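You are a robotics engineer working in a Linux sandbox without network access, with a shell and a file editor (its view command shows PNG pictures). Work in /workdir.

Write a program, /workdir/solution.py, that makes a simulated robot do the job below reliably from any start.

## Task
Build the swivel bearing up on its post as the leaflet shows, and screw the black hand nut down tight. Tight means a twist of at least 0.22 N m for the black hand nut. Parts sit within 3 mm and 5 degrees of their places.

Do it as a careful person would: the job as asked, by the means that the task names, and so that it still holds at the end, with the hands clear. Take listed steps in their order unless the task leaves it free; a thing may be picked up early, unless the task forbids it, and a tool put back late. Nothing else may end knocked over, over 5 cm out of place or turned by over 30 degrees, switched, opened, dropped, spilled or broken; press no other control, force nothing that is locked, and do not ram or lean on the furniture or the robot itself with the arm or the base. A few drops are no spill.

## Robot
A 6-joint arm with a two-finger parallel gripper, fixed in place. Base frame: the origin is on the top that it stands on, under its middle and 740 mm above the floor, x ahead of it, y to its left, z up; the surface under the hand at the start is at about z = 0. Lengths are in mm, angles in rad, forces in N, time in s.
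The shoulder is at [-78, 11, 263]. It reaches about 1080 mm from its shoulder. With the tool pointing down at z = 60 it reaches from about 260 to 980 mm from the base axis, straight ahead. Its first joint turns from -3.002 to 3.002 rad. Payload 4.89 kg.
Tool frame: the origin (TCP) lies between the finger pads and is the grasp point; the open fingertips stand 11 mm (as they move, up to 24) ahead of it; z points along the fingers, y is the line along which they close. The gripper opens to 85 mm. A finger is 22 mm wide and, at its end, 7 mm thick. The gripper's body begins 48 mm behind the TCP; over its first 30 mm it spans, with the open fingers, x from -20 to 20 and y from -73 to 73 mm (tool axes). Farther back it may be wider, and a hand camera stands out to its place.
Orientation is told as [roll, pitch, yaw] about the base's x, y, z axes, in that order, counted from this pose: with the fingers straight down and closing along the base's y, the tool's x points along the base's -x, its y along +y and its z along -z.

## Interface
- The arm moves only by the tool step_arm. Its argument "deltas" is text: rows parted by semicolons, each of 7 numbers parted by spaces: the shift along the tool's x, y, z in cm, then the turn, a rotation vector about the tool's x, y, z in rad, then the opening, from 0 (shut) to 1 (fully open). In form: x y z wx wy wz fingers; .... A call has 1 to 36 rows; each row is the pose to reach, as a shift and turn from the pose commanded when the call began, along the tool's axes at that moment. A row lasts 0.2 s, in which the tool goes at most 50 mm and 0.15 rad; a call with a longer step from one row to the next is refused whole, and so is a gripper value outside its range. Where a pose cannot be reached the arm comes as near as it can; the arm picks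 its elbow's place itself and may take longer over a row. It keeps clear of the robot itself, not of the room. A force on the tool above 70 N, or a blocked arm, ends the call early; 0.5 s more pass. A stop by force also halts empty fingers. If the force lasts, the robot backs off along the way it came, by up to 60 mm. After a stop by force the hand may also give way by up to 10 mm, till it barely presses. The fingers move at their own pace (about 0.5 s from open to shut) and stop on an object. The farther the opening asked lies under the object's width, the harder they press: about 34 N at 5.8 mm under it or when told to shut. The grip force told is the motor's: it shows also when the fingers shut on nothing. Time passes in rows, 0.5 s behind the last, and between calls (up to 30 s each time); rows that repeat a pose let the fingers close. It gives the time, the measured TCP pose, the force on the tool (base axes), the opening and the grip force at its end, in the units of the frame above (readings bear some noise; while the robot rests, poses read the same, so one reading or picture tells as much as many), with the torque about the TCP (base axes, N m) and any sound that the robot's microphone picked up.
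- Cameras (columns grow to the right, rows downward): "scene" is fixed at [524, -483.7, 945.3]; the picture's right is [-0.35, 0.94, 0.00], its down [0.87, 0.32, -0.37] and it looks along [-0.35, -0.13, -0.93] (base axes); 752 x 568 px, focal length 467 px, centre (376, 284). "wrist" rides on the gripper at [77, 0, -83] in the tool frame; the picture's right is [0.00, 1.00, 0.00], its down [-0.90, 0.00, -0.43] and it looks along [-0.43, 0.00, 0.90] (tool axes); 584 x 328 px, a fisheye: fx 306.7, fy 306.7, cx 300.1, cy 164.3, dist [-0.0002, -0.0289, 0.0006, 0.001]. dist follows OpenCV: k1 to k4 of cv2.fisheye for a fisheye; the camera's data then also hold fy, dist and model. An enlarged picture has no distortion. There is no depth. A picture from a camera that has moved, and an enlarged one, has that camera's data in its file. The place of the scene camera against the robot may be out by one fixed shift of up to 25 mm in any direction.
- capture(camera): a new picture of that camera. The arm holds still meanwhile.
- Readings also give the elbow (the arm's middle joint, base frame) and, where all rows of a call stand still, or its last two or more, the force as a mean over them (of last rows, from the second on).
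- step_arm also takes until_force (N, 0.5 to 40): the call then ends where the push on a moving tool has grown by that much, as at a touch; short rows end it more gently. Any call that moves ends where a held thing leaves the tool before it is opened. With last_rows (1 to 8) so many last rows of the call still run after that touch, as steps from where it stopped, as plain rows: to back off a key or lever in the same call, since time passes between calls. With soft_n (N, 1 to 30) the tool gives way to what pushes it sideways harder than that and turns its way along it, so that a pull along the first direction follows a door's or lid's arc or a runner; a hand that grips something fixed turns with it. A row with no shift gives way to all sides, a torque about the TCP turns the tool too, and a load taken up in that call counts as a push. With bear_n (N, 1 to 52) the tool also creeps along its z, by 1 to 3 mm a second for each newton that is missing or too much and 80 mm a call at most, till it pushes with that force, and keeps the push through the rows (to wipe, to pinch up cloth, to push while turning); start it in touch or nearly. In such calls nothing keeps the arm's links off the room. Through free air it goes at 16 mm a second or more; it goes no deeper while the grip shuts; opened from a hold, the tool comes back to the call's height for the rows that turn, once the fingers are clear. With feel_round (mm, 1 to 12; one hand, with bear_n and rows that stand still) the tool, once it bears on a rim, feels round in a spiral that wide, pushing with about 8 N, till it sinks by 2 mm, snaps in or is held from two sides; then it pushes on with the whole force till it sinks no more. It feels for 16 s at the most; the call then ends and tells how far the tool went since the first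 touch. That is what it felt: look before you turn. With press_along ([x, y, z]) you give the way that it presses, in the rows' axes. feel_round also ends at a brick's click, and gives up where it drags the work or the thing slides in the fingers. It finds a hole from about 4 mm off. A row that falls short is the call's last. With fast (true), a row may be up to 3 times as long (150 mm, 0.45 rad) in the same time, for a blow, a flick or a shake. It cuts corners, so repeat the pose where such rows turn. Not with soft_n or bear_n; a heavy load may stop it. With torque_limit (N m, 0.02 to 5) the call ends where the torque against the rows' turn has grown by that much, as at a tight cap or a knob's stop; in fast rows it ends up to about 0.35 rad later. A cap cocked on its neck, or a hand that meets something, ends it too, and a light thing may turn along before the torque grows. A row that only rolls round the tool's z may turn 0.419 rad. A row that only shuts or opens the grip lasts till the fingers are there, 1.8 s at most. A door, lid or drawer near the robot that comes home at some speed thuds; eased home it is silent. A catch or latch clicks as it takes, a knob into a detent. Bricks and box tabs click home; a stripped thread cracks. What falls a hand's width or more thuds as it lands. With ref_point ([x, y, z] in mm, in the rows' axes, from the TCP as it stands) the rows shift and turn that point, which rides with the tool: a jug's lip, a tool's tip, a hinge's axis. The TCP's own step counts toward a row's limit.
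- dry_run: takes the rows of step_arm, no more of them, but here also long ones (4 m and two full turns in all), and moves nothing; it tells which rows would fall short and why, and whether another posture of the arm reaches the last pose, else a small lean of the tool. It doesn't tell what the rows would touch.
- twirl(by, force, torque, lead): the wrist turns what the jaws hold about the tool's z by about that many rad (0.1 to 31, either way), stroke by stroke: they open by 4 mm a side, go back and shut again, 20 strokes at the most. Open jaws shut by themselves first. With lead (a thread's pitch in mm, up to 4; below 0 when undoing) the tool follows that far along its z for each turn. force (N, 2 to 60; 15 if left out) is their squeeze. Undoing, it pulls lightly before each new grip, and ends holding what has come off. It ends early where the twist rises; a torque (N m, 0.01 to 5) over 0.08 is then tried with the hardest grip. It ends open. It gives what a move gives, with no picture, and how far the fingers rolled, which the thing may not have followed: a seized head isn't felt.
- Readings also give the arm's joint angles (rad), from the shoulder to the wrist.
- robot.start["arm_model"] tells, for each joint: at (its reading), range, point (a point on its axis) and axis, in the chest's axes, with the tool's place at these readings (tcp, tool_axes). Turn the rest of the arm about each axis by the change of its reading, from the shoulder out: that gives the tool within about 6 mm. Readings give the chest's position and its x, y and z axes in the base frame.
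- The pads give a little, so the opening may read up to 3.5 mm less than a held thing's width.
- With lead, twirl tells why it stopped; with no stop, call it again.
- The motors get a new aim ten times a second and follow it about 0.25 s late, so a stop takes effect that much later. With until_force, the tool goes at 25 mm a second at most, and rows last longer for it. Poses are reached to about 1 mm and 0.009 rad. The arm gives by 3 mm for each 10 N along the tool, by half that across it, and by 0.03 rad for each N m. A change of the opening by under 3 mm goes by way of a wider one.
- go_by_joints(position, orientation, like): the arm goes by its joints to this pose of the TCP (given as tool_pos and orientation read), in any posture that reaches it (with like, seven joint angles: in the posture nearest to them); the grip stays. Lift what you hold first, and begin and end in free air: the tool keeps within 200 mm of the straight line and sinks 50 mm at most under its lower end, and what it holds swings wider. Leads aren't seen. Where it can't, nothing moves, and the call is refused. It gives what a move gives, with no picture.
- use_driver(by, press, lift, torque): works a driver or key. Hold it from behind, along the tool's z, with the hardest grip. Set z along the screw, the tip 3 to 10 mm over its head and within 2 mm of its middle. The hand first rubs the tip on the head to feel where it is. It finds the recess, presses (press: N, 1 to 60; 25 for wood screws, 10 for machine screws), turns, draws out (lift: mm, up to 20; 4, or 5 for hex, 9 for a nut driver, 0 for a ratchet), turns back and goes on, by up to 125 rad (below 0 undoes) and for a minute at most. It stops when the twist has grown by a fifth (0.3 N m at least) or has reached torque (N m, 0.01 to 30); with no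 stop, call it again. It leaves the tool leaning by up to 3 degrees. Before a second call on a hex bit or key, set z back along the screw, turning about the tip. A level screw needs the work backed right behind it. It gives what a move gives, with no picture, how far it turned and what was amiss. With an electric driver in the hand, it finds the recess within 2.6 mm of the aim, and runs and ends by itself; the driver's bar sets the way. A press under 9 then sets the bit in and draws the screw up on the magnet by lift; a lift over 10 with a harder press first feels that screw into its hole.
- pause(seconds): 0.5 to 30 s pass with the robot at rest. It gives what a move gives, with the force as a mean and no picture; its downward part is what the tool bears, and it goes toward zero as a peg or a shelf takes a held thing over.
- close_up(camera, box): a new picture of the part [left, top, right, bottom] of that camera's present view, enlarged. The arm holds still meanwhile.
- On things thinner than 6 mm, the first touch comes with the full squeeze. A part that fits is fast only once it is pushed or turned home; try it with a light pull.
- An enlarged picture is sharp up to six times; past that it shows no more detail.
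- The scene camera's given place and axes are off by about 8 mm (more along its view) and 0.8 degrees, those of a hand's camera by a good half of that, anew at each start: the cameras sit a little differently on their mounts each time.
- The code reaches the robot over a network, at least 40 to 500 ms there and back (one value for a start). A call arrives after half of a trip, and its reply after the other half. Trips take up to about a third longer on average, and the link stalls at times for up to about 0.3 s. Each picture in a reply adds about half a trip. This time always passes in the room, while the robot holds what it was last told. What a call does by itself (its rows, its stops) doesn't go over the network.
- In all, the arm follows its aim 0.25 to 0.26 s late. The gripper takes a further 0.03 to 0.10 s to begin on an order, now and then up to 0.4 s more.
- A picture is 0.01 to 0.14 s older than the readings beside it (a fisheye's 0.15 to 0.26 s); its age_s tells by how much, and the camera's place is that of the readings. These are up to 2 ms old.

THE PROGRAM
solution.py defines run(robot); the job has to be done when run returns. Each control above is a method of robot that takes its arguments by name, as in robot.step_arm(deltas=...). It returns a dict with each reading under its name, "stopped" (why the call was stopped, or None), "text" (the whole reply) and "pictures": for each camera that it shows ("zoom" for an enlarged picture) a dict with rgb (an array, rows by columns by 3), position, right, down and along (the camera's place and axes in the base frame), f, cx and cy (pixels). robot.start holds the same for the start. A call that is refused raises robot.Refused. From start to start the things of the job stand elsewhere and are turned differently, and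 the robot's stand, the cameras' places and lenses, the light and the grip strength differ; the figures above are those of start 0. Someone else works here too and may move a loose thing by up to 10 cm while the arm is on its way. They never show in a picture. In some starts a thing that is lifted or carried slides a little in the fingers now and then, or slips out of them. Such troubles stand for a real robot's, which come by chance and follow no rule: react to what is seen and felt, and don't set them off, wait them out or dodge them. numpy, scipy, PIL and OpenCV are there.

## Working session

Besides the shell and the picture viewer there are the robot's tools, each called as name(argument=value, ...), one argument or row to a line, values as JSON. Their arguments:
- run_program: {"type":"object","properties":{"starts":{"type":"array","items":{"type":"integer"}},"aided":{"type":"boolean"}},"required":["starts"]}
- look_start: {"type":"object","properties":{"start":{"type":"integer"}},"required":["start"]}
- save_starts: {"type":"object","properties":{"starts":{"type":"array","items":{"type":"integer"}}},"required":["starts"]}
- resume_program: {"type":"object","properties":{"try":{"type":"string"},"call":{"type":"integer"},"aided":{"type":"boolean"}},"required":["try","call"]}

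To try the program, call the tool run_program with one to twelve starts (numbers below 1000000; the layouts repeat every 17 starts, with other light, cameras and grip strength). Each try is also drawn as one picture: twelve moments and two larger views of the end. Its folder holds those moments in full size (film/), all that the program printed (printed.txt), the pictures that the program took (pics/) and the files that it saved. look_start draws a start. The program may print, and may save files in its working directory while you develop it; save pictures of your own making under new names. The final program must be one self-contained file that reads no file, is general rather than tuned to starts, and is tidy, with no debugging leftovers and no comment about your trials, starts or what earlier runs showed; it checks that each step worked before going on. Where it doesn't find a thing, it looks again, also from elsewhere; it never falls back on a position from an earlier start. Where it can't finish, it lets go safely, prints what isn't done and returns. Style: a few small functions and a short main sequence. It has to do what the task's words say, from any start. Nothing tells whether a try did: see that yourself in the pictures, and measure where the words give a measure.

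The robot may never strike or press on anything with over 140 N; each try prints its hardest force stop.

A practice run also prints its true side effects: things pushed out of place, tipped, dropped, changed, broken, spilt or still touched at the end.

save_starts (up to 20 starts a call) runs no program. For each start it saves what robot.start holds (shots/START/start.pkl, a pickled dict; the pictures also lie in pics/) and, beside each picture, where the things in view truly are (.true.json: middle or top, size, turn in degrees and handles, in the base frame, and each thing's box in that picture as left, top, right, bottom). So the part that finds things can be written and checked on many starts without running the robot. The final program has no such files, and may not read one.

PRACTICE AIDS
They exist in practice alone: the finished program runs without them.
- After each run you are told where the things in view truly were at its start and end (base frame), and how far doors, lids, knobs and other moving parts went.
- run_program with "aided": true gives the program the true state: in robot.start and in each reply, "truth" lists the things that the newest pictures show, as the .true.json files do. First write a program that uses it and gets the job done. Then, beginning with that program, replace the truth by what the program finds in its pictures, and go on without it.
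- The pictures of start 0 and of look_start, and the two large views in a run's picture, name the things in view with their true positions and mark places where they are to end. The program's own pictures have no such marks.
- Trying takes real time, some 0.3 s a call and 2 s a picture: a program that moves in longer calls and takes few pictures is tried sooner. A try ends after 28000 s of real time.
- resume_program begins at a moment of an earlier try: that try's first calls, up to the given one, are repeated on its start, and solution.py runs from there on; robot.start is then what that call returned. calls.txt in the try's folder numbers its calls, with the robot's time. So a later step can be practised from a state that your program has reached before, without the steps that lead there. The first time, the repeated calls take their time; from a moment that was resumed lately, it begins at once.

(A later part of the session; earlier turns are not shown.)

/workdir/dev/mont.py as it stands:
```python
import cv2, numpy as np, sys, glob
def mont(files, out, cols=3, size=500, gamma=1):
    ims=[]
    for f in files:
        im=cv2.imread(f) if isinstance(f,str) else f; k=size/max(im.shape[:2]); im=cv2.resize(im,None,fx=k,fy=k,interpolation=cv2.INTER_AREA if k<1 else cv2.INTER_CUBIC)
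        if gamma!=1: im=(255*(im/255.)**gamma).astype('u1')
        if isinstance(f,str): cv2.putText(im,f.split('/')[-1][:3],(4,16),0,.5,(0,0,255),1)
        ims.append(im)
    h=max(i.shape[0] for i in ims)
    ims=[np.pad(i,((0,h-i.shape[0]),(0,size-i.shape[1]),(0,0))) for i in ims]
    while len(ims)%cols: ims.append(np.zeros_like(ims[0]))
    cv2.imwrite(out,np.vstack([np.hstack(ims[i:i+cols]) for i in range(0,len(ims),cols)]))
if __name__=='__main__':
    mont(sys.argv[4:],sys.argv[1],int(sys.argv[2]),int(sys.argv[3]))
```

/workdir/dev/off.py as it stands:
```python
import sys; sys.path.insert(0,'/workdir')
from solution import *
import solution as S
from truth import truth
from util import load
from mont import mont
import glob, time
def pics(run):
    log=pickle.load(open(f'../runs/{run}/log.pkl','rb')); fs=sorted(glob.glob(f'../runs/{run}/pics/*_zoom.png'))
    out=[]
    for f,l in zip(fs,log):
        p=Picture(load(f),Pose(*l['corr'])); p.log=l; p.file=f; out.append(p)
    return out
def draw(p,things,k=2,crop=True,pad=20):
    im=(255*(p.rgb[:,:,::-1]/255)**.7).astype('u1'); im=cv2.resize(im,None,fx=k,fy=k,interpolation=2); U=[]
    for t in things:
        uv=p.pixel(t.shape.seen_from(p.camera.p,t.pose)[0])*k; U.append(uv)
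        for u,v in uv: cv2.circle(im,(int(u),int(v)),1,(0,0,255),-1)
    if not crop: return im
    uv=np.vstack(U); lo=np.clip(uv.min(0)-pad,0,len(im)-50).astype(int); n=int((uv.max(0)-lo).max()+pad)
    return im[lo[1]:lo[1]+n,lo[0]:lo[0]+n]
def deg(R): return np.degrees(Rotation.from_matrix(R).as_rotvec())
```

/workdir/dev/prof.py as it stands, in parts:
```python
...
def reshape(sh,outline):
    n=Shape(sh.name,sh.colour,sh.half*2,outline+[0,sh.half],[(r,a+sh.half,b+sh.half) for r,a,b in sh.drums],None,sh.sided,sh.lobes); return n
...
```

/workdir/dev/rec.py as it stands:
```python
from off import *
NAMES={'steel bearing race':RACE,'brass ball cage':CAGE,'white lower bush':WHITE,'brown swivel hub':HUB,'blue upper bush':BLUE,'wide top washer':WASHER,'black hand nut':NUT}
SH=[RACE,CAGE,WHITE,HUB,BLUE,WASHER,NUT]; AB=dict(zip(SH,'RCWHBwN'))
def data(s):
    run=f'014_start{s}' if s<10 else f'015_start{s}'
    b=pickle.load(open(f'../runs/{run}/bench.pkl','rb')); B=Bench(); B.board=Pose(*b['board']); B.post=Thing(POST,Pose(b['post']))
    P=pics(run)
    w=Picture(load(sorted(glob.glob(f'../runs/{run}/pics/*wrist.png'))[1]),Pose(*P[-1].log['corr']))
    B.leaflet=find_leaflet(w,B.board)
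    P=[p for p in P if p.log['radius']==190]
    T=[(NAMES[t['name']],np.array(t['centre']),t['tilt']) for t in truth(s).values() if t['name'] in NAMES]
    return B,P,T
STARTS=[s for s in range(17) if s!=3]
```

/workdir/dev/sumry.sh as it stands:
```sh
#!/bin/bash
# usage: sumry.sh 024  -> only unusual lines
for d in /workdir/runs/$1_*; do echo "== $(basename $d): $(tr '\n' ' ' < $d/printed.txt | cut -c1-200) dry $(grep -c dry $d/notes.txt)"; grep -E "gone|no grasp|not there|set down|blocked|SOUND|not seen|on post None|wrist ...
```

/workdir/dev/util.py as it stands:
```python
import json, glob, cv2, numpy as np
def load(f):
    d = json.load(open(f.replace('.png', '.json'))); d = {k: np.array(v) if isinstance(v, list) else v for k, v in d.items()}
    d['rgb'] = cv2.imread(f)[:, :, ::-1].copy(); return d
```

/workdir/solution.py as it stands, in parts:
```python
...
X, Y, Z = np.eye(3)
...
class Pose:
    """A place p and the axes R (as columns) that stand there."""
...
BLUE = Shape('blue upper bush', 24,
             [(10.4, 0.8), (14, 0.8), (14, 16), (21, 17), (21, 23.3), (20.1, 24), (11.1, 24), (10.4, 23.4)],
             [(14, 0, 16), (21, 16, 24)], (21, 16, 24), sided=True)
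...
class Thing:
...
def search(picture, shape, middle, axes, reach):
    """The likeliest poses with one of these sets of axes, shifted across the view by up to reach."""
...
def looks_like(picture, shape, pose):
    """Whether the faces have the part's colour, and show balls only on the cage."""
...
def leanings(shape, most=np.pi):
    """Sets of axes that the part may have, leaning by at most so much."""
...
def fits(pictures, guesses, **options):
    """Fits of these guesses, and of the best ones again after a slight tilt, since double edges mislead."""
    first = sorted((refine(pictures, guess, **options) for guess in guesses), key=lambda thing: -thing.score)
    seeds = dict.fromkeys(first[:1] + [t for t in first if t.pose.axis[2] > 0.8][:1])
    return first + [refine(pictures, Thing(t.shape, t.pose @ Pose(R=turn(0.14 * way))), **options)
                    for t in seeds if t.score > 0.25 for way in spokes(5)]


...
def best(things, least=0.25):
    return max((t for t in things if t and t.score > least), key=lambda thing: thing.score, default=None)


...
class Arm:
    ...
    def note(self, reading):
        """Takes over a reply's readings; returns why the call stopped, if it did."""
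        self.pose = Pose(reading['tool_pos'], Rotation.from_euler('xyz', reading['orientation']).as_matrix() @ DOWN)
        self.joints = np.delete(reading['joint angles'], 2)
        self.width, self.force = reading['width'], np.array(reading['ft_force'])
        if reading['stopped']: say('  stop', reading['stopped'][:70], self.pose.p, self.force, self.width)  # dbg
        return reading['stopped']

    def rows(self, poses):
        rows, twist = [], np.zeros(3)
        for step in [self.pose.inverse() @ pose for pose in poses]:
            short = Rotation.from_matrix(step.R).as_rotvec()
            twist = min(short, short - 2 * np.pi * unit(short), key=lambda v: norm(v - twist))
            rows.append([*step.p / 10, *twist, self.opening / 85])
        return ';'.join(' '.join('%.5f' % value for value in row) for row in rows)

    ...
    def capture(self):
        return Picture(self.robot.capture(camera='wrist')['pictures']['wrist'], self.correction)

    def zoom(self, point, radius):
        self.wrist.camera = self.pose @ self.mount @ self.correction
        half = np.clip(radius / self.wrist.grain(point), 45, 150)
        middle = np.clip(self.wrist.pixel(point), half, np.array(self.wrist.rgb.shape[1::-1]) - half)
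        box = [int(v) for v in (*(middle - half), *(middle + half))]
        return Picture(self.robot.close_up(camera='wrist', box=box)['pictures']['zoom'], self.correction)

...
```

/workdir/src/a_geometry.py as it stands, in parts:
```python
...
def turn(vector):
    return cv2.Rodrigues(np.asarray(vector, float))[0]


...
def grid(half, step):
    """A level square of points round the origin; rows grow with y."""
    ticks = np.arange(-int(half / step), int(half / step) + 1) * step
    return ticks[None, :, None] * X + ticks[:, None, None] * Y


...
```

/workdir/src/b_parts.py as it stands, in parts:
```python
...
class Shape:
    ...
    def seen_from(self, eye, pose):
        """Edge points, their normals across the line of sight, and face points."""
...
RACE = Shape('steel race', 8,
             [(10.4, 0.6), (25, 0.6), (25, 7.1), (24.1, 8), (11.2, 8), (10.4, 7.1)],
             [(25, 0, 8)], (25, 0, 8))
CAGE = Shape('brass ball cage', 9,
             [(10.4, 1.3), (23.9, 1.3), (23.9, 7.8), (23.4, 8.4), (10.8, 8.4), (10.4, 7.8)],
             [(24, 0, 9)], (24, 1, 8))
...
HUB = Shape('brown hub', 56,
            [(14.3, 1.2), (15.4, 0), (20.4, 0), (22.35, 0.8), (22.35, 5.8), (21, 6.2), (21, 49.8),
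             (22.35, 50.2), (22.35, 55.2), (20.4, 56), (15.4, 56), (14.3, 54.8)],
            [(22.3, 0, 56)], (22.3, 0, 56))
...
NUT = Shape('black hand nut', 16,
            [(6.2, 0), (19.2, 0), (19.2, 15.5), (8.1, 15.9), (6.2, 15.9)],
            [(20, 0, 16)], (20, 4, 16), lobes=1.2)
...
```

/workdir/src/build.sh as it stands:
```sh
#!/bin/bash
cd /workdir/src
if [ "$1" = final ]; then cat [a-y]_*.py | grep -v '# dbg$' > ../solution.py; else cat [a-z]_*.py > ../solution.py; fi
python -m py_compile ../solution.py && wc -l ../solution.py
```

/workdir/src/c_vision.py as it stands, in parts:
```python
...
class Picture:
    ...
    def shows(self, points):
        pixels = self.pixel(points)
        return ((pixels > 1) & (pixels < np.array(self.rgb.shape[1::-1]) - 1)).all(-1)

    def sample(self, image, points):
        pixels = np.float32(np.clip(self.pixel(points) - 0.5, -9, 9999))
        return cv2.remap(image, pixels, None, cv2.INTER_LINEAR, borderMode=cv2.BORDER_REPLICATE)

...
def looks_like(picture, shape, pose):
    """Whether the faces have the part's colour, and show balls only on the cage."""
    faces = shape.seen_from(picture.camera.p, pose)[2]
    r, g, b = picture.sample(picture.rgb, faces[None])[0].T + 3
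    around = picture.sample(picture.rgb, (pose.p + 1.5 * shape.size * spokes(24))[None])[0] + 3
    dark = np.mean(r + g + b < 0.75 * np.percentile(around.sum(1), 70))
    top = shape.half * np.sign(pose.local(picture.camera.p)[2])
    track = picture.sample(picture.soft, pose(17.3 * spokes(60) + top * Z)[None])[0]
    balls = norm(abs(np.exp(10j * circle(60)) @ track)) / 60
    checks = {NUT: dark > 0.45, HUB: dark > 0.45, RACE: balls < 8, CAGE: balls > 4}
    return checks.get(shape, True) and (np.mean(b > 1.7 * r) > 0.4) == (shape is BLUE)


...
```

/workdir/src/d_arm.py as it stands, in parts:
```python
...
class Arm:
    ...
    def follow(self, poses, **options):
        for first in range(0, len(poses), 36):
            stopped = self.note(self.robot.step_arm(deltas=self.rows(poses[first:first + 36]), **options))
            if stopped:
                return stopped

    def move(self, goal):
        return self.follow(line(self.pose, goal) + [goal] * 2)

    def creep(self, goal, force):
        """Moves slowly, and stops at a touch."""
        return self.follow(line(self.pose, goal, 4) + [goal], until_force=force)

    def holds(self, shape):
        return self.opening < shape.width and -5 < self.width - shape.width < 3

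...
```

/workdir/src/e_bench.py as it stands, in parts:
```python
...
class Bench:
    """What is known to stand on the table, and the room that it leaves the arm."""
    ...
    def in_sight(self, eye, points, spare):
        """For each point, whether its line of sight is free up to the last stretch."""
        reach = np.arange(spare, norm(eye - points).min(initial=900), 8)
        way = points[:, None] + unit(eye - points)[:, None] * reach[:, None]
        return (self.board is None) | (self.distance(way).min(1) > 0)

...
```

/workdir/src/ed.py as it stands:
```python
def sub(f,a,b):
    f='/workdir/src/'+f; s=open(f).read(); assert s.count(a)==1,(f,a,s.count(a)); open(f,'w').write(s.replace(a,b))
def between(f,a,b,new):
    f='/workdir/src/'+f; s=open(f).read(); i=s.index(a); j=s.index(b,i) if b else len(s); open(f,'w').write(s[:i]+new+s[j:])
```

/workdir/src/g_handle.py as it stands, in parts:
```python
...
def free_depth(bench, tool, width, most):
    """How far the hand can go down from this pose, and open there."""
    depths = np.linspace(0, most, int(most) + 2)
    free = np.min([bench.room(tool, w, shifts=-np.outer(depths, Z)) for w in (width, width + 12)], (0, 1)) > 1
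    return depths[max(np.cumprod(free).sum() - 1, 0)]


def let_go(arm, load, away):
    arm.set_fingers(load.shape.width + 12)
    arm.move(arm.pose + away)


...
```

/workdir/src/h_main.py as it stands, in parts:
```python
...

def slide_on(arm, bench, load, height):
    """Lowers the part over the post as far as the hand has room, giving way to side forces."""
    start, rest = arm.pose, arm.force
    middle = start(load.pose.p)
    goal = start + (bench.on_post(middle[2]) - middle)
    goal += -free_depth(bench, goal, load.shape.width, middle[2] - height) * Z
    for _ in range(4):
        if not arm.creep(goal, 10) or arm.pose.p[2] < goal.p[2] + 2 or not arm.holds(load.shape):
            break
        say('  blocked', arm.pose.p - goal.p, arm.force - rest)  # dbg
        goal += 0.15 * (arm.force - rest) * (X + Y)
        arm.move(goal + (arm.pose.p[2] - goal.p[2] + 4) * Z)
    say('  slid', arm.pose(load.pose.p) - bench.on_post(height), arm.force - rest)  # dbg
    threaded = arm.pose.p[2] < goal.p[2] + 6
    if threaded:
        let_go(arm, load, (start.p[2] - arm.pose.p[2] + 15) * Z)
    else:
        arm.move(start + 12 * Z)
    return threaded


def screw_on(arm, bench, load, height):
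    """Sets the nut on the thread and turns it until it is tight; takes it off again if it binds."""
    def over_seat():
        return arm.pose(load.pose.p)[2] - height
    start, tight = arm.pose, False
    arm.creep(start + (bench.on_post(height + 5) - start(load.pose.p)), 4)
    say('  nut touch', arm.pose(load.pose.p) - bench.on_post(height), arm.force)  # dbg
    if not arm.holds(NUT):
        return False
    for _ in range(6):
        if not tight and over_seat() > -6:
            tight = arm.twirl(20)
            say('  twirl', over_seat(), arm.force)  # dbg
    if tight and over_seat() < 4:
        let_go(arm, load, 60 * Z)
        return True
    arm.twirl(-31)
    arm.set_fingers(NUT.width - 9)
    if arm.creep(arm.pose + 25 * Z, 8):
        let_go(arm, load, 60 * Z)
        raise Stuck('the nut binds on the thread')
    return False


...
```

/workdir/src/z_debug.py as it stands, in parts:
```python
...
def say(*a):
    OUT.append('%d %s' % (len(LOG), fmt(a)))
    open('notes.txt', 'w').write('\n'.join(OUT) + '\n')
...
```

run_program(
  starts=[34,37,39,41,42,43],
  aided=true,
)

```text
start 34: the program ran to its end; ended at 683 s after 219 calls; force stops 0; side effects: none; picture: runs/024_start34/film.png
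truly, at the start (base frame, mm): steel bearing race middle [95.0, -598.0, 15.0], turned 144.0 degrees; brass ball cage middle [285.0, -576.0, 16.0], turned 73.0 degrees; steel bearing race middle [389.0, -608.0, 11.0], turned 161.0 degrees; white lower bush middle [-136.0, -436.0, 21.0], turned 5.0 degrees; brown swivel hub middle [186.0, -857.0, 22.0], turned 135.0 degrees; blue upper bush middle [-70.0, -480.0, 23.0], turned -63.0 degrees; wide top washer middle [244.0, -732.0, 22.0], turned -45.0 degrees; black hand nut middle [35.0, -562.0, 19.0], turned 118.0 degrees; swivel leaflet middle [-128.0, -673.0, 133.0], turned 130.0 degrees; swivel post middle [149.0, -516.0, 79.0], turned 135.0 degrees
truly, at the end (base frame, mm): steel bearing race middle [149.0, -516.0, 45.0], turned 147.0 degrees; brass ball cage middle [149.0, -516.0, 53.0], turned 66.0 degrees; steel bearing race middle [149.0, -516.0, 62.0], turned 135.0 degrees; white lower bush middle [149.0, -516.0, 76.0], turned 41.0 degrees; brown swivel hub middle [148.0, -516.0, 98.0], turned -93.0 degrees; blue upper bush middle [149.0, -516.0, 122.0], turned -34.0 degrees; wide top washer middle [150.0, -516.0, 135.0], turned -61.0 degrees; black hand nut middle [149.0, -516.0, 145.0], turned 137.0 degrees; swivel post middle [149.0, -516.0, 79.0], turned 135.0 degrees; swivel job board middle [124.0, -541.0, 13.0], turned 135.0 degrees; swivel leaflet middle [-128.0, -673.0, 133.0], turned 130.0 degrees
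The bearing is built and the nut is tight.
cpu 195 calls 219 pics 43 t 682.7

start 37: the program ran to its end; ended at 678 s after 233 calls; force stops 0; side effects: none; picture: runs/024_start37/film.png
truly, at the start (base frame, mm): steel bearing race middle [580.0, -146.0, 15.0], turned -9.0 degrees; brass ball cage middle [278.0, -219.0, 16.0], turned -78.0 degrees; steel bearing race middle [583.0, 46.0, 4.0], turned -24.0 degrees; white lower bush middle [186.0, -334.0, 21.0], turned 46.0 degrees; brown swivel hub middle [628.0, -265.0, 39.0], turned 140.0 degrees; blue upper bush middle [341.0, -104.0, 12.0], turned -45.0 degrees; wide top washer middle [690.0, -295.0, 22.0], turned 0.0 degrees; black hand nut middle [444.0, -364.0, 19.0], turned -125.0 degrees; swivel post middle [470.0, -210.0, 79.0], turned -180.0 degrees; swivel job board middle [470.0, -245.0, 13.0], turned -180.0 degrees; swivel leaflet middle [434.0, -514.0, 133.0], turned -179.0 degrees
truly, at the end (base frame, mm): steel bearing race middle [471.0, -210.0, 62.0], turned -33.0 degrees; brass ball cage middle [470.0, -210.0, 53.0], turned -43.0 degrees; steel bearing race middle [470.0, -210.0, 45.0], turned -73.0 degrees; brown swivel hub middle [470.0, -210.0, 98.0], turned 131.0 degrees; blue upper bush middle [470.0, -210.0, 122.0], turned -40.0 degrees; wide top washer middle [471.0, -211.0, 135.0], turned -5.0 degrees; black hand nut middle [470.0, -210.0, 145.0], turned -117.0 degrees; swivel post middle [470.0, -210.0, 79.0], turned 180.0 degrees; swivel job board middle [470.0, -245.0, 13.0], turned 180.0 degrees; swivel leaflet middle [434.0, -514.0, 133.0], turned -179.0 degrees
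The bearing is built and the nut is tight.
cpu 184 calls 233 pics 45 t 677.6

start 39: the program ran to its end; ended at 772 s after 287 calls; force stops 0; side effects: none; picture: runs/024_start39/film.png
truly, at the start (base frame, mm): steel bearing race middle [665.0, -172.0, 15.0], turned -75.0 degrees; brass ball cage middle [205.0, -162.0, 16.0], turned 86.0 degrees; steel bearing race middle [494.0, -233.0, 15.0], turned -31.0 degrees; white lower bush middle [185.0, -89.0, 10.0], turned -169.0 degrees; brown swivel hub middle [376.0, -93.0, 33.0], turned -152.0 degrees; blue upper bush middle [93.0, -332.0, 23.0], turned -118.0 degrees; wide top washer middle [590.0, -295.0, 22.0], turned 0.0 degrees; black hand nut middle [384.0, -375.0, 17.0], turned -112.0 degrees; swivel leaflet middle [445.0, -524.0, 133.0], turned -179.0 degrees; swivel post middle [370.0, -210.0, 79.0], turned -180.0 degrees; swivel job board middle [370.0, -245.0, 13.0], turned -180.0 degrees
truly, at the end (base frame, mm): steel bearing race middle [370.0, -210.0, 62.0], turned -100.0 degrees; brass ball cage middle [370.0, -210.0, 53.0], turned 109.0 degrees; steel bearing race middle [370.0, -210.0, 45.0], turned -46.0 degrees; white lower bush middle [370.0, -211.0, 76.0], turned -157.0 degrees; brown swivel hub middle [370.0, -211.0, 98.0], turned -174.0 degrees; blue upper bush middle [370.0, -210.0, 122.0], turned -73.0 degrees; wide top washer middle [370.0, -211.0, 135.0], turned -7.0 degrees; black hand nut middle [370.0, -210.0, 145.0], turned -84.0 degrees; swivel post middle [370.0, -210.0, 79.0], turned -180.0 degrees; swivel job board middle [370.0, -245.0, 13.0], turned 180.0 degrees; swivel leaflet middle [445.0, -524.0, 133.0], turned -179.0 degrees
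The bearing is built and the nut is tight.
cpu 239 calls 287 pics 55 t 771.2

start 41: the program ran to its end; ended at 757 s after 235 calls; force stops 0; side effects: none; picture: runs/024_start41/film.png
truly, at the start (base frame, mm): steel bearing race middle [415.0, 16.0, 4.0], turned 46.0 degrees; brass ball cage middle [245.0, -18.0, 15.0], turned 173.0 degrees; steel bearing race middle [481.0, -244.0, 15.0], turned -160.0 degrees; white lower bush middle [264.0, -204.0, 21.0], turned -119.0 degrees; brown swivel hub middle [647.0, -110.0, 39.0], turned 155.0 degrees; blue upper bush middle [157.0, -239.0, 23.0], turned -145.0 degrees; wide top washer middle [640.0, -195.0, 22.0], turned 0.0 degrees; black hand nut middle [375.0, -209.0, 19.0], turned -165.0 degrees; swivel leaflet middle [489.0, -399.0, 133.0], turned -178.0 degrees; swivel job board middle [420.0, -145.0, 13.0], turned -180.0 degrees; swivel post middle [420.0, -110.0, 79.0], turned -180.0 degrees
truly, at the end (base frame, mm): steel bearing race middle [420.0, -110.0, 62.0], turned 23.0 degrees; brass ball cage middle [420.0, -110.0, 53.0], turned 157.0 degrees; steel bearing race middle [420.0, -110.0, 45.0], turned -143.0 degrees; white lower bush middle [420.0, -110.0, 76.0], turned -81.0 degrees; brown swivel hub middle [420.0, -110.0, 98.0], turned 146.0 degrees; blue upper bush middle [420.0, -110.0, 122.0], turned -118.0 degrees; wide top washer middle [419.0, -110.0, 135.0], turned -4.0 degrees; black hand nut middle [420.0, -110.0, 145.0], turned -139.0 degrees; swivel post middle [420.0, -110.0, 79.0], turned 180.0 degrees; swivel job board middle [420.0, -145.0, 13.0], turned 180.0 degrees; swivel leaflet middle [489.0, -399.0, 133.0], turned -178.0 degrees
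The bearing is built and the nut is tight.
cpu 210 calls 235 pics 47 t 756.1

start 42: the program ran to its end; ended at 631 s after 222 calls; force stops 0; side effects: none; picture: runs/024_start42/film.png
truly, at the start (base frame, mm): steel bearing race middle [551.0, 23.0, 4.0], turned 120.0 degrees; brass ball cage middle [326.0, -103.0, 16.0], turned -22.0 degrees; steel bearing race middle [755.0, -194.0, 15.0], turned -112.0 degrees; white lower bush middle [489.0, -62.0, 18.0], turned 103.0 degrees; brown swivel hub middle [523.0, -271.0, 39.0], turned -69.0 degrees; blue upper bush middle [402.0, -310.0, 23.0], turned 143.0 degrees; wide top washer middle [690.0, -245.0, 22.0], turned 0.0 degrees; black hand nut middle [278.0, -259.0, 19.0], turned -61.0 degrees; swivel post middle [470.0, -160.0, 79.0], turned 180.0 degrees
truly, at the end (base frame, mm): steel bearing race middle [470.0, -160.0, 62.0], turned 98.0 degrees; brass ball cage middle [470.0, -160.0, 53.0], turned -13.0 degrees; steel bearing race middle [470.0, -160.0, 45.0], turned -124.0 degrees; white lower bush middle [470.0, -160.0, 76.0], turned 67.0 degrees; brown swivel hub middle [470.0, -160.0, 98.0], turned -67.0 degrees; blue upper bush middle [470.0, -160.0, 122.0], turned 160.0 degrees; wide top washer middle [470.0, -160.0, 135.0], turned -3.0 degrees; black hand nut middle [470.0, -160.0, 145.0], turned -21.0 degrees; swivel post middle [470.0, -160.0, 79.0], turned -180.0 degrees; swivel job board middle [470.0, -195.0, 13.0], turned -180.0 degrees; swivel leaflet middle [406.0, -483.0, 133.0], turned -180.0 degrees
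The bearing is built and the nut is tight.
cpu 184 calls 222 pics 45 t 631.0

start 43: the program ran to its end; ended at 658 s after 222 calls; force stops 0; side effects: none; picture: runs/024_start43/film.png
truly, at the start (base frame, mm): steel bearing race middle [697.0, -103.0, 15.0], turned 129.0 degrees; brass ball cage middle [386.0, -220.0, 16.0], turned 91.0 degrees; steel bearing race middle [582.0, -13.0, 13.0], turned -87.0 degrees; white lower bush middle [426.0, -12.0, 18.0], turned 103.0 degrees; brown swivel hub middle [713.0, -183.0, 39.0], turned -53.0 degrees; blue upper bush middle [251.0, -143.0, 23.0], turned -68.0 degrees; wide top washer middle [640.0, -195.0, 22.0], turned 0.0 degrees; black hand nut middle [483.0, -212.0, 19.0], turned 3.0 degrees; swivel leaflet middle [348.0, -406.0, 133.0], turned -179.0 degrees; swivel job board middle [420.0, -145.0, 13.0], turned 180.0 degrees; swivel post middle [420.0, -110.0, 79.0], turned 180.0 degrees
truly, at the end (base frame, mm): steel bearing race middle [419.0, -109.0, 45.0], turned 114.0 degrees; brass ball cage middle [420.0, -110.0, 53.0], turned 108.0 degrees; steel bearing race middle [420.0, -109.0, 62.0], turned -113.0 degrees; white lower bush middle [419.0, -110.0, 76.0], turned 57.0 degrees; brown swivel hub middle [420.0, -110.0, 98.0], turned -64.0 degrees; blue upper bush middle [419.0, -110.0, 122.0], turned -42.0 degrees; wide top washer middle [419.0, -110.0, 135.0], turned -1.0 degrees; black hand nut middle [420.0, -110.0, 145.0], turned 18.0 degrees; swivel post middle [420.0, -110.0, 79.0], turned 180.0 degrees; swivel job board middle [420.0, -145.0, 13.0], turned 180.0 degrees; swivel leaflet middle [348.0, -406.0, 133.0], turned -179.0 degrees
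The bearing is built and the nut is tight.
cpu 189 calls 222 pics 44 t 657.9
```

```bash
/workdir/dev/sumry.sh 024; cd /workdir/runs; grep -h -E " hand " 024_*/notes.txt | awk '{print}' | sed -E 's/.*err (\[[^]]*\]) true lean ([0-9]+) vs 1.00 (.*)/\1 \2 \3/' | awk '{ if ($NF>3) print }'; grep -h -E "twirl|rolled|nut touch" 024_*/notes.txt | cut -c1-120 | head -12
```

```text
== 024_start34: The bearing is built and the nut is tight. cpu 195 calls 219 pics 43 t 682.7  dry 2
== 024_start37: The bearing is built and the nut is tight. cpu 184 calls 233 pics 45 t 677.6  dry 0
14   blocked [0.2 0.5 42.4] [0.90 0.20 -0.70]
14   blocked [0.0 0.7 42.1] [1.9 3.3 -0.5]
14   blocked [-0.3 -0.1 42.0] [-0.8 1.6 0.0]
14   blocked [0.1 -0.3 41.9] [1.0 1.4 1.5]
== 024_start39: The bearing is built and the nut is tight. cpu 239 calls 287 pics 55 t 771.2  dry 23
38   gone None
40   gone None
51   set down [527.6 -169.9 35.1]
== 024_start41: The bearing is built and the nut is tight. cpu 210 calls 235 pics 47 t 756.1  dry 1
== 024_start42: The bearing is built and the nut is tight. cpu 184 calls 222 pics 45 t 631.0  dry 0
24   no grasp
== 024_start43: The bearing is built and the nut is tight. cpu 189 calls 222 pics 44 t 657.9  dry 0
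18   blocked [0.8 -0.2 49.3] [-3.2 1.2 1.9]
18   blocked [0.9 0.0 48.9] [-0.20 0.70 0.70]
[-2.4 1.0 -3.7] 13 [3.1 -0.3 1.5] 18.0
[0.8 1.0 -1.5] 5 [-1.0 0.1 -3.0] 4.2
[2.0 1.4 0.6] 11 [-6.5 -4.1 -4.2] 12.2
[1.4 -0.3 -0.6] 4 [-0.7 0.4 -1.9] 4.6
49 black hand nut 0.56 [385.8 -375.5 17.4] lean 35 err [1.8 -0.5 0.4] true lean 34
[-1.0 0.1 -2.7] 2 [0.93 -0.50 0.67] 5.6
42   nut touch [-0.5 -0.5 8.3] [-1.1 0.3 0.3]
42    rolled 16.75 6 None [0.00 0.01 0.02]
42   twirl 5.10 [-0.60 -0.40 -0.10]
42    rolled 14.40 7 the twist at the wrist rose to the torque asked for [0.03 0.01 -0.01]
42   twirl 0.68 [0.40 -0.20 0.70]
44   nut touch [-0.8 -0.5 8.3] [-1.00 -1.00 0.60]
44    rolled 17.63 7 None [0.02 0.02 -0.02]
44   twirl 4.26 [0.00 -0.70 -0.40]
44    rolled 13.51 7 the twist at the wrist rose to the torque asked for [0.00 -0.02 -0.01]
44   twirl 1.56 [-0.40 0.10 -0.20]
54   nut touch [-0.6 -0.4 7.9] [0.3 0.3 -1.1]
54    rolled 17.98 7 None [-0.02 0.03 0.00]
```

View /workdir/runs/024_start39/film.png

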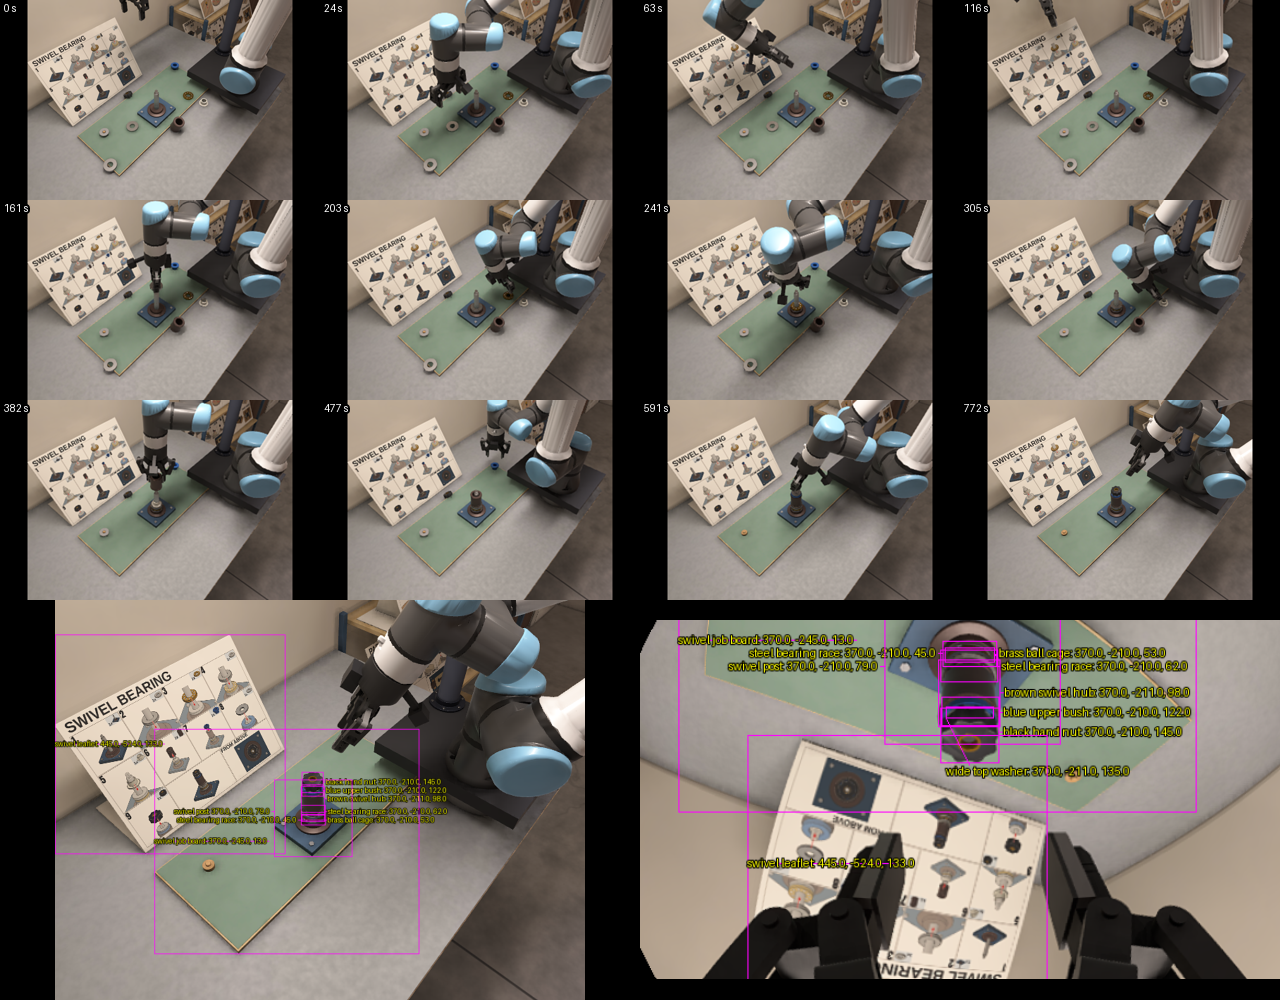

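```bash
cd /workdir/runs; f(){ grep -v -E "dry|as much as" $1/notes.txt | awk -v a=$2 -v b=$3 '$1>=a && $1<=b' | cut -c1-150; echo; }; f 024_start37 12 16; f 024_start39 37 43;  f 024_start42 23 27; f 024_start43 16 19
```

```text
12 steel race 0.56 [583.8 46.4 4.0] lean 1 err [0.81 0.43 0.00] true lean 0
13   near 0.62 [582.6 46.6 4.0] lean 1 err [-0.40 0.62 0.00] true lean 0 vs 0.80 [0.36 0.16 -0.71] 1.2
13   grip 49.30 [0.50 0.68 -0.04] tilt 0.00 pitch 0.02 [0.20 -0.20 0.70]
14   hand 0.75 [472.3 -208.9 169.6] lean 1 err [0.3 1.1 -0.4] true lean 1 vs 1.00 [-0.4 -1.6 0.3] 0.9
14   blocked [0.2 0.5 42.4] [0.90 0.20 -0.70]
14   blocked [0.0 0.7 42.1] [1.9 3.3 -0.5]
14   blocked [-0.3 -0.1 42.0] [-0.8 1.6 0.0]
14   blocked [0.1 -0.3 41.9] [1.0 1.4 1.5]
14   slid [0.6 0.3 86.4] [0.10 -0.20 0.30]
15   hand 0.64 [467.6 -209.0 169.3] lean 18 err [-2.4 1.0 -3.7] true lean 13 vs 1.00 [3.1 -0.3 1.5] 18.0
16   hand 0.77 [472.8 -210.0 174.5] lean 4 err [0.8 1.0 -1.5] true lean 5 vs 1.00 [-1.0 0.1 -3.0] 4.2
16   slid [-0.4 0.5 40.7] [-4.7 2.7 2.1]

37   near 0.65 [95.8 -331.4 21.9] lean 9 err [2.8 0.6 -1.1] true lean 0 vs 0.80 [-0.60 0.67 -0.22] 5.1
38   gone None
39 blue upper bush 0.68 [94.5 -331.7 23.0] lean 1 err [1.5 0.3 0.0] true lean 0
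40   gone None
41 blue upper bush 0.67 [94.0 -332.2 23.0] lean 0 err [1.0 -0.2 0.0] true lean 0
42   near 0.73 [94.2 -332.0 23.0] lean 0 err [1.2 -0.0 0.0] true lean 0 vs 0.80 [-0.08 0.02 -0.85] 0.0
42   grip 41.90 [1.8 -0.6 0.8] tilt 0.20 pitch 0.20 [0.20 0.30 -1.00]
43   hand 0.66 [372.5 -210.7 176.3] lean 0 err [0.50 0.34 -0.70] true lean 0 vs 1.00 [-0.3 1.4 0.8] 0.3
43   slid [-0.6 -0.7 1.5] [2.0 3.9 1.5]

23   on post 0.74 [-0.08 0.00 -0.97] 0.25
24 white lower bush 0.71 [489.1 -68.4 2.2] lean 150 err [0.1 -6.4 -15.8] true lean 27
24   no grasp
25 white lower bush 0.71 [489.2 -59.7 16.7] lean 27 err [0.2 2.3 -1.3] true lean 27
26   near 0.76 [489.3 -60.1 17.2] lean 27 err [0.3 1.9 -0.8] true lean 27 vs 0.82 [-0.01 -0.05 -0.26] 0.2
26   grip 27.20 [0.52 0.14 0.71] tilt 0.48 pitch 0.00 [-0.10 -0.40 0.20]
27   hand 0.63 [469.6 -158.4 177.4] lean 3 err [0.60 0.58 -0.62] true lean 2 vs 1.00 [-0.18 0.40 0.14] 2.8
27   slid [0.0 -0.6 7.3] [-0.6 3.2 0.6]

16 brass ball cage 0.71 [386.0 -219.2 15.5] lean 1 err [0.01 0.83 -0.50] true lean 0
17   near 0.70 [386.2 -218.7 15.5] lean 1 err [0.2 1.3 -0.5] true lean 0 vs 0.80 [-0.0 0.3 -2.6] 0.7
17   grip 46.60 [0.90 -0.18 0.72] tilt 0.00 pitch 0.02 [0.80 0.30 0.90]
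18   hand 0.73 [419.6 -109.6 173.7] lean 1 err [-0.4 1.4 -2.3] true lean 1 vs 1.00 [0.2 -0.5 1.9] 0.7
18   blocked [0.8 -0.2 49.3] [-3.2 1.2 1.9]
18   blocked [0.9 0.0 48.9] [-0.20 0.70 0.70]
18   slid [-0.1 0.3 32.2] [0.80 -0.90 -1.00]
19   on post 0.66 [0.18 -0.32 -0.99] 1.23
```

```bash
cd /workdir/runs; grep POST 024_*/notes.txt | cut -c1-120; python - <<'E'
import pickle
for r,k in (('024_start37',13),('024_start43',17)):
    L=pickle.load(open(r+'/log.pkl','rb')); c=L[k]['call']; print(r,c)
    print(''.join(l[:170].rstrip()+'\n' for l in open(r+'/calls.txt').readlines()[c-1:c+5]))
E
cd ../dev; python - <<'E'
from rec import *
P=pics('024_start39')
import inspect; print(inspect.getsource(mont)); print(inspect.getsource(draw)); print(inspect.getsource(pics))
E
```

```text
024_start34/notes.txt:5 POST 0.71 [149.2 -514.9 79.0] [3.4 0.7 -1.5] [0.18 0.69 0.05]
024_start37/notes.txt:5 POST 0.64 [471.2 -209.9 79.0] [1.8 1.7 4.6] [0.24 0.30 -0.15]
024_start39/notes.txt:5 POST 0.69 [371.3 -210.2 79.0] [-1.9 4.4 5.3] [-0.16 -0.06 0.03]
024_start41/notes.txt:5 POST 0.71 [418.9 -110.2 79.0] [-1.7 3.4 1.9] [-0.01 -0.19 -0.36]
024_start42/notes.txt:5 POST 0.68 [469.9 -158.8 79.0] [2.4 -1.8 5.9] [0.13 0.19 0.00]
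024_start43/notes.txt:5 POST 0.73 [419.6 -109.2 79.0] [2.6 4.8 9.4] [0.04 0.13 -0.36]
024_start37 52
52 159.1 s close_up
53 161.1 s step_arm
54 162.5 s step_arm
55 165.3 s step_arm
56 166.7 s step_arm
57 168.4 s step_arm

024_start43 73
73 204.9 s close_up
74 206.9 s step_arm
75 208.3 s step_arm
76 210.7 s step_arm
77 212.1 s step_arm
78 213.6 s step_arm

def mont(files, out, cols=3, size=500, gamma=1):
    ims=[]
    for f in files:
        im=cv2.imread(f) if isinstance(f,str) else f; k=size/max(im.shape[:2]); im=cv2.resize(im,None,fx=k,fy=k,interpolation=cv2.INTER_AREA if k<1 else cv2.INTER_CUBIC)
        if gamma!=1: im=(255*(im/255.)**gamma).astype('u1')
        if isinstance(f,str): cv2.putText(im,f.split('/')[-1][:3],(4,16),0,.5,(0,0,255),1)
        ims.append(im)
    h=max(i.shape[0] for i in ims)
    ims=[np.pad(i,((0,h-i.shape[0]),(0,size-i.shape[1]),(0,0))) for i in ims]
    while len(ims)%cols: ims.append(np.zeros_like(ims[0]))
    cv2.imwrite(out,np.vstack([np.hstack(ims[i:i+cols]) for i in range(0,len(ims),cols)]))

def draw(p,things,k=2,crop=True,pad=20):
    im=(255*(p.rgb[:,:,::-1]/255)**.7).astype('u1'); im=cv2.resize(im,None,fx=k,fy=k,interpolation=2); U=[]
    for t in things:
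        uv=p.pixel(t.shape.seen_from(p.camera.p,t.pose)[0])*k; U.append(uv)
        for u,v in uv: cv2.circle(im,(int(u),int(v)),1,(0,0,255),-1)
    if not crop: return im
    uv=np.vstack(U); lo=np.clip(uv.min(0)-pad,0,len(im)-50).astype(int); n=int((uv.max(0)-lo).max()+pad)
    return im[lo[1]:lo[1]+n,lo[0]:lo[0]+n]

def pics(run):
    log=pickle.load(open(f'../runs/{run}/log.pkl','rb')); fs=sorted(glob.glob(f'../runs/{run}/pics/*_zoom.png'))
    out=[]
    for f,l in zip(fs,log):
        p=Picture(load(f),Pose(*l['corr'])); p.log=l; p.file=f; out.append(p)
    return out
```

```bash
cd /workdir/src && ./build.sh final && cd .. && cat >> solution.py <<'E'


def run(robot):
    robot.start['pictures']=robot.capture(camera='wrist')['pictures']
    arm=Arm(robot); arm.opening=41
    print(arm.pose.p, arm.force)
    r=robot.step_arm(deltas=arm.rows([arm.pose]*5), bear_n=5, feel_round=3, press_along=(-Z@arm.pose.R).tolist())
    arm.note(r); print(r['text'][:900]); print(arm.pose.p, arm.force)
    arm.zoom(arm.pose.p,60)
E
cd dev; python - <<'E'
from rec import *
P=pics('024_start39')
ims=[]
for k in (36,37,39,41):
    p=P[k]; pt=p.log['point']; t=Thing(BLUE,Pose([94,-332,23]))
    r=fits([p],search(p,BLUE,pt,leanings(BLUE),20)+[t]); b=best(r); print(k,round(b.score,2),b.pose.p.round(1),looks_like(p,BLUE,b.pose))
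    ims.append(p.file)
mont(ims,'/tmp/m.png',4,300)
E
```

```text
1143 ../solution.pyTraceback (most recent call last):
  File "<stdin>", line 2, in <module>
  File "/workdir/dev/off.py", line 9, in pics
    log=pickle.load(open(f'../runs/{run}/log.pkl','rb')); fs=sorted(glob.glob(f'../runs/{run}/pics/*_zoom.png'))
        ^^^^^^
NameError: name 'pickle' is not defined. Did you mean: 'pick'? Or did you forget to import 'pickle'?
```

resume_program(
  try="024_start37",
  call=55,
  aided=true,
)

```text
start 37: the program ran to its end; ended at 169 s after 3 calls; force stops 0; side effects: sw post is still touched; sw race1 is still touched; picture: runs/025_start37/film.png
truly, at the start (base frame, mm): steel bearing race middle [580.0, -146.0, 15.0], turned -9.0 degrees; brass ball cage middle [278.0, -219.0, 16.0], turned -78.0 degrees; steel bearing race middle [583.0, 46.0, 4.0], turned -24.0 degrees; white lower bush middle [186.0, -334.0, 21.0], turned 46.0 degrees; brown swivel hub middle [628.0, -265.0, 39.0], turned 140.0 degrees; blue upper bush middle [341.0, -104.0, 12.0], turned -45.0 degrees; wide top washer middle [690.0, -295.0, 22.0], turned 0.0 degrees; black hand nut middle [444.0, -364.0, 19.0], turned -125.0 degrees; swivel post middle [470.0, -210.0, 79.0], turned -180.0 degrees; swivel job board middle [470.0, -245.0, 13.0], turned -180.0 degrees; swivel leaflet middle [434.0, -514.0, 133.0], turned -179.0 degrees
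truly, at the end (base frame, mm): steel bearing race middle [580.0, -146.0, 15.0], turned -9.0 degrees; brass ball cage middle [278.0, -219.0, 16.0], turned -78.0 degrees; steel bearing race middle [470.0, -210.0, 81.0], turned -59.0 degrees; white lower bush middle [186.0, -334.0, 21.0], turned 46.0 degrees; brown swivel hub middle [628.0, -265.0, 39.0], turned 140.0 degrees; blue upper bush middle [341.0, -104.0, 12.0], turned -45.0 degrees; wide top washer middle [690.0, -295.0, 22.0], turned 0.0 degrees; black hand nut middle [444.0, -364.0, 19.0], turned -125.0 degrees; swivel post middle [470.0, -210.0, 79.0], turned -180.0 degrees; swivel job board middle [470.0, -245.0, 13.0], turned 180.0 degrees; swivel leaflet middle [434.0, -514.0, 133.0], turned -179.0 degrees
[ 471.6 -210.9  103.8] [-0.3  3.3 -2.3]
t: 168.8
tool_pos: [471.6, -210.8, 98.5]
orientation: [0.0, -0.002, 2.884]
ft_force: [0.1, 1.0, -0.2]
mean force: [-0.84, 2.07, 2.43]
wrist_torque: [-0.05, -0.07, -0.01]
width: 48.7
grasp_force: 23.0
joint angles: [-0.766, 0.305, 0.0, 2.255, 2.56, 1.571, 2.634]
elbow: [155.1, -85.1, 668.7]
joints allow a turn about the tool's z of: [0.349, -5.585]
the tool went since the first touch: [0.0, 0.1, 0.0]
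chest position: [-0.0, -0.0, 263.0]
chest axes: [[1.0, 0.0, 0.0], [0.0, 1.0, 0.0], [0.0, 0.0, 1.0]]
stopped in row 5: it sank and bears again, or is held from two sides; the commanded pose is now the measured one
[ 471.6 -210.8   98.5] [ 0.1  1.  -0.2]
```

View /tmp/m.png

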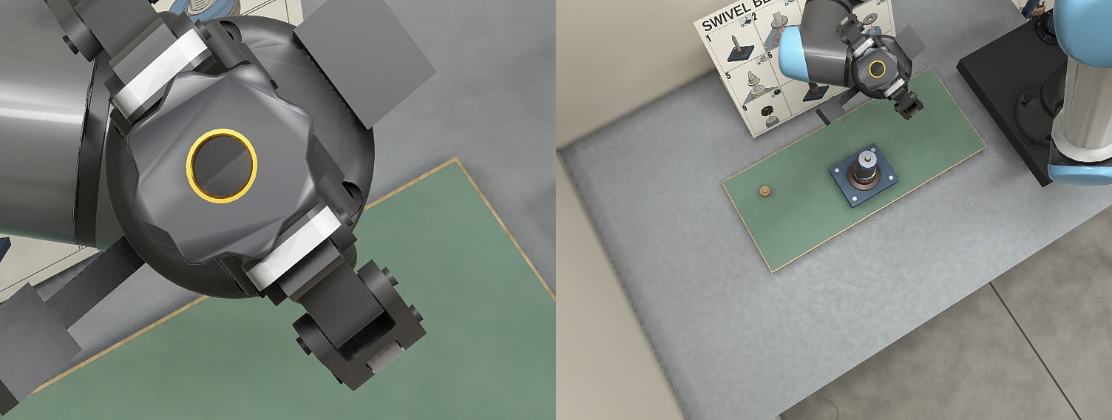

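```bash
cd /workdir; sed -n 50,60p runs/025_start37/calls.txt; sed -i '1i import pickle' dev/off.py; head -12 dev/off.py | cut -c1-150; cd src; ./build.sh; cd ../dev; python - <<'E'
from rec import *
P=pics('024_start39')
ims=[]
for k in (36,37,39,41):
    p=P[k]; pt=p.log['point']; t=Thing(BLUE,Pose([94,-332,23]))
    r=fits([p],search(p,BLUE,pt,leanings(BLUE),20)+[t]); b=best(r); print(k,round(b.score,2),b.pose.p.round(1),looks_like(p,BLUE,b.pose))
    ims.append(p.file)
mont(ims,'/tmp/m.png',4,300)
E
```

```text
50 153.2 s dry_run
51 156.5 s step_arm
52 156.9 s close_up
53 158.6 s step_arm
54 160.0 s step_arm
55 164.8 s step_arm
56 165.1 s capture
57 168.8 s step_arm
58 169.0 s close_up
import pickle
import sys; sys.path.insert(0,'/workdir')
from solution import *
import solution as S
from truth import truth
from util import load
from mont import mont
import glob, time
def pics(run):
    log=pickle.load(open(f'../runs/{run}/log.pkl','rb')); fs=sorted(glob.glob(f'../runs/{run}/pics/*_zoom.png'))
    out=[]
    for f,l in zip(fs,log):
1203 ../solution.py
36 0.94 [  94.4 -332.1   22.5] False
37 0.93 [  94.5 -332.3   22.5] False
39 0.91 [  94.6 -332.2   22.3] False
41 0.8 [  94.1 -332.    22.1] True
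```

View /tmp/m.png

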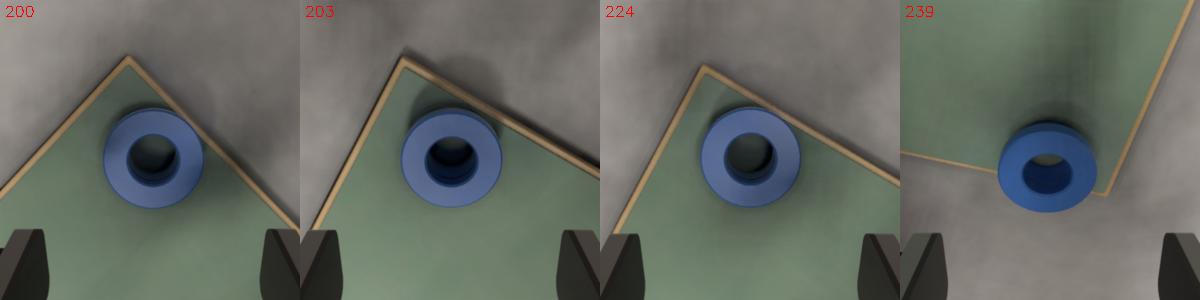

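```bash
cd /workdir/src && python - <<'E'
from ed import *
sub('c_vision.py',"""    checks = {NUT: dark > 0.45, HUB: dark > 0.45, RACE: balls < 8, CAGE: balls > 4}
    return checks.get(shape, True) and (np.mean(b > 1.7 * r) > 0.4) == (shape is BLUE)
""","""    blue = np.percentile(b / r, 60)
    checks = {NUT: dark > 0.45, HUB: dark > 0.45, RACE: balls < 8, CAGE: balls > 4}
    return blue > 1.3 if shape is BLUE else blue < 1.7 and checks.get(shape, True)
""")
sub('d_arm.py',"""    def holds(self, shape):""","""    def feel_down(self):
        \"\"\"Feels round until the held part's bore finds the post, and lets it sink.\"\"\"
        self.follow([self.pose] * 5, bear_n=5, feel_round=4, press_along=(-Z @ self.pose.R).tolist())

    def holds(self, shape):""")
between('h_main.py',"def slide_on","def screw_on",'''def slide_on(arm, bench, load, height):
    """Lowers the part over the post as far as the hand has room, and lets it slide home."""
    start = arm.pose
    middle = start(load.pose.p)
    goal = start + (bench.on_post(middle[2]) - middle)
    goal += -free_depth(bench, goal, load.shape.width, middle[2] - height) * Z
    if arm.creep(goal, 6) and arm.pose.p[2] > goal.p[2] + 2 and arm.holds(load.shape):
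        say('  blocked', arm.pose.p - goal.p)  # dbg
        arm.feel_down()
    say('  slid', arm.pose(load.pose.p) - bench.on_post(height), arm.pose.p - goal.p)  # dbg
    threaded = arm.pose.p[2] < goal.p[2] + 6
    if threaded:
        let_go(arm, load, (start.p[2] - arm.pose.p[2] + 15) * Z)
    else:
        arm.move(start + 12 * Z)
    return threaded


''')
sub('h_main.py',"""    if not arm.holds(NUT):
        return False
""","""    arm.feel_down()
    say('  nut felt', arm.pose(load.pose.p) - bench.on_post(height), arm.force)  # dbg
    if not arm.holds(NUT):
        return False
""")
open('z_debug.py','a').write('''
INJECT = 'offset'
RNG = np.random.default_rng(int(time.time()))
if INJECT == 'offset':
    _hand = look_in_hand
    def look_in_hand(arm, load):
        t = _hand(arm, load); off = turn(Z * RNG.uniform(0, 6.3)) @ X * RNG.uniform(1.8, 3.0); say('  inject', off)
        TRUE['off'] = off
        return t
    _on = Bench.on_post
    def on_post(self, height):
        import sys
        return _on(self, height) + (TRUE.get('off', 0) if sys._getframe(1).f_code.co_name in ('slide_on', 'screw_on', 'centre_over_post') else 0)
    Bench.on_post = on_post
''')
E
./build.sh; cd ../dev; python - <<'E'
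from rec import *
vals={s:[] for s in SH}
for s in STARTS:
    B,P,T=data(s)
    for p in P:
        for sh,c,tilt in T:
            if tilt==0 and p.shows(c[None]+grid(25,25).reshape(-1,3)).all() and B.in_sight(p.camera.p,c[None],30)[0]:
                f=sh.seen_from(p.camera.p,Pose(c))[2]; r,g,b=p.sample(p.rgb,f[None])[0].T+3; vals[sh].append(np.percentile(b/r,60))
for s in SH: print(s.name,len(vals[s]),np.percentile(vals[s],[0,5,50,95,100]).round(2))
P=pics('024_start39')
for k in (36,37,39):
    p=P[k]; f=BLUE.seen_from(p.camera.p,Pose([94.4,-332.2,22.5]))[2]; r,g,b=p.sample(p.rgb,f[None])[0].T+3; print(np.percentile(b/r,60))
E
```

```text
1221 ../solution.py
steel race 43 [0.84 0.85 0.95 1.08 1.1 ]
brass ball cage 24 [0.36 0.37 0.56 0.82 0.82]
white lower bush 19 [0.83 0.87 0.94 1.01 1.06]
brown hub 20 [0.76 0.77 0.84 0.94 0.97]
blue upper bush 26 [1.84 1.88 2.44 2.88 2.99]
washer 29 [0.86 0.88 1.   1.1  1.15]
black hand nut 19 [0.88 0.92 1.   1.09 1.09]
1.6541458
1.6344749
1.6368798
```

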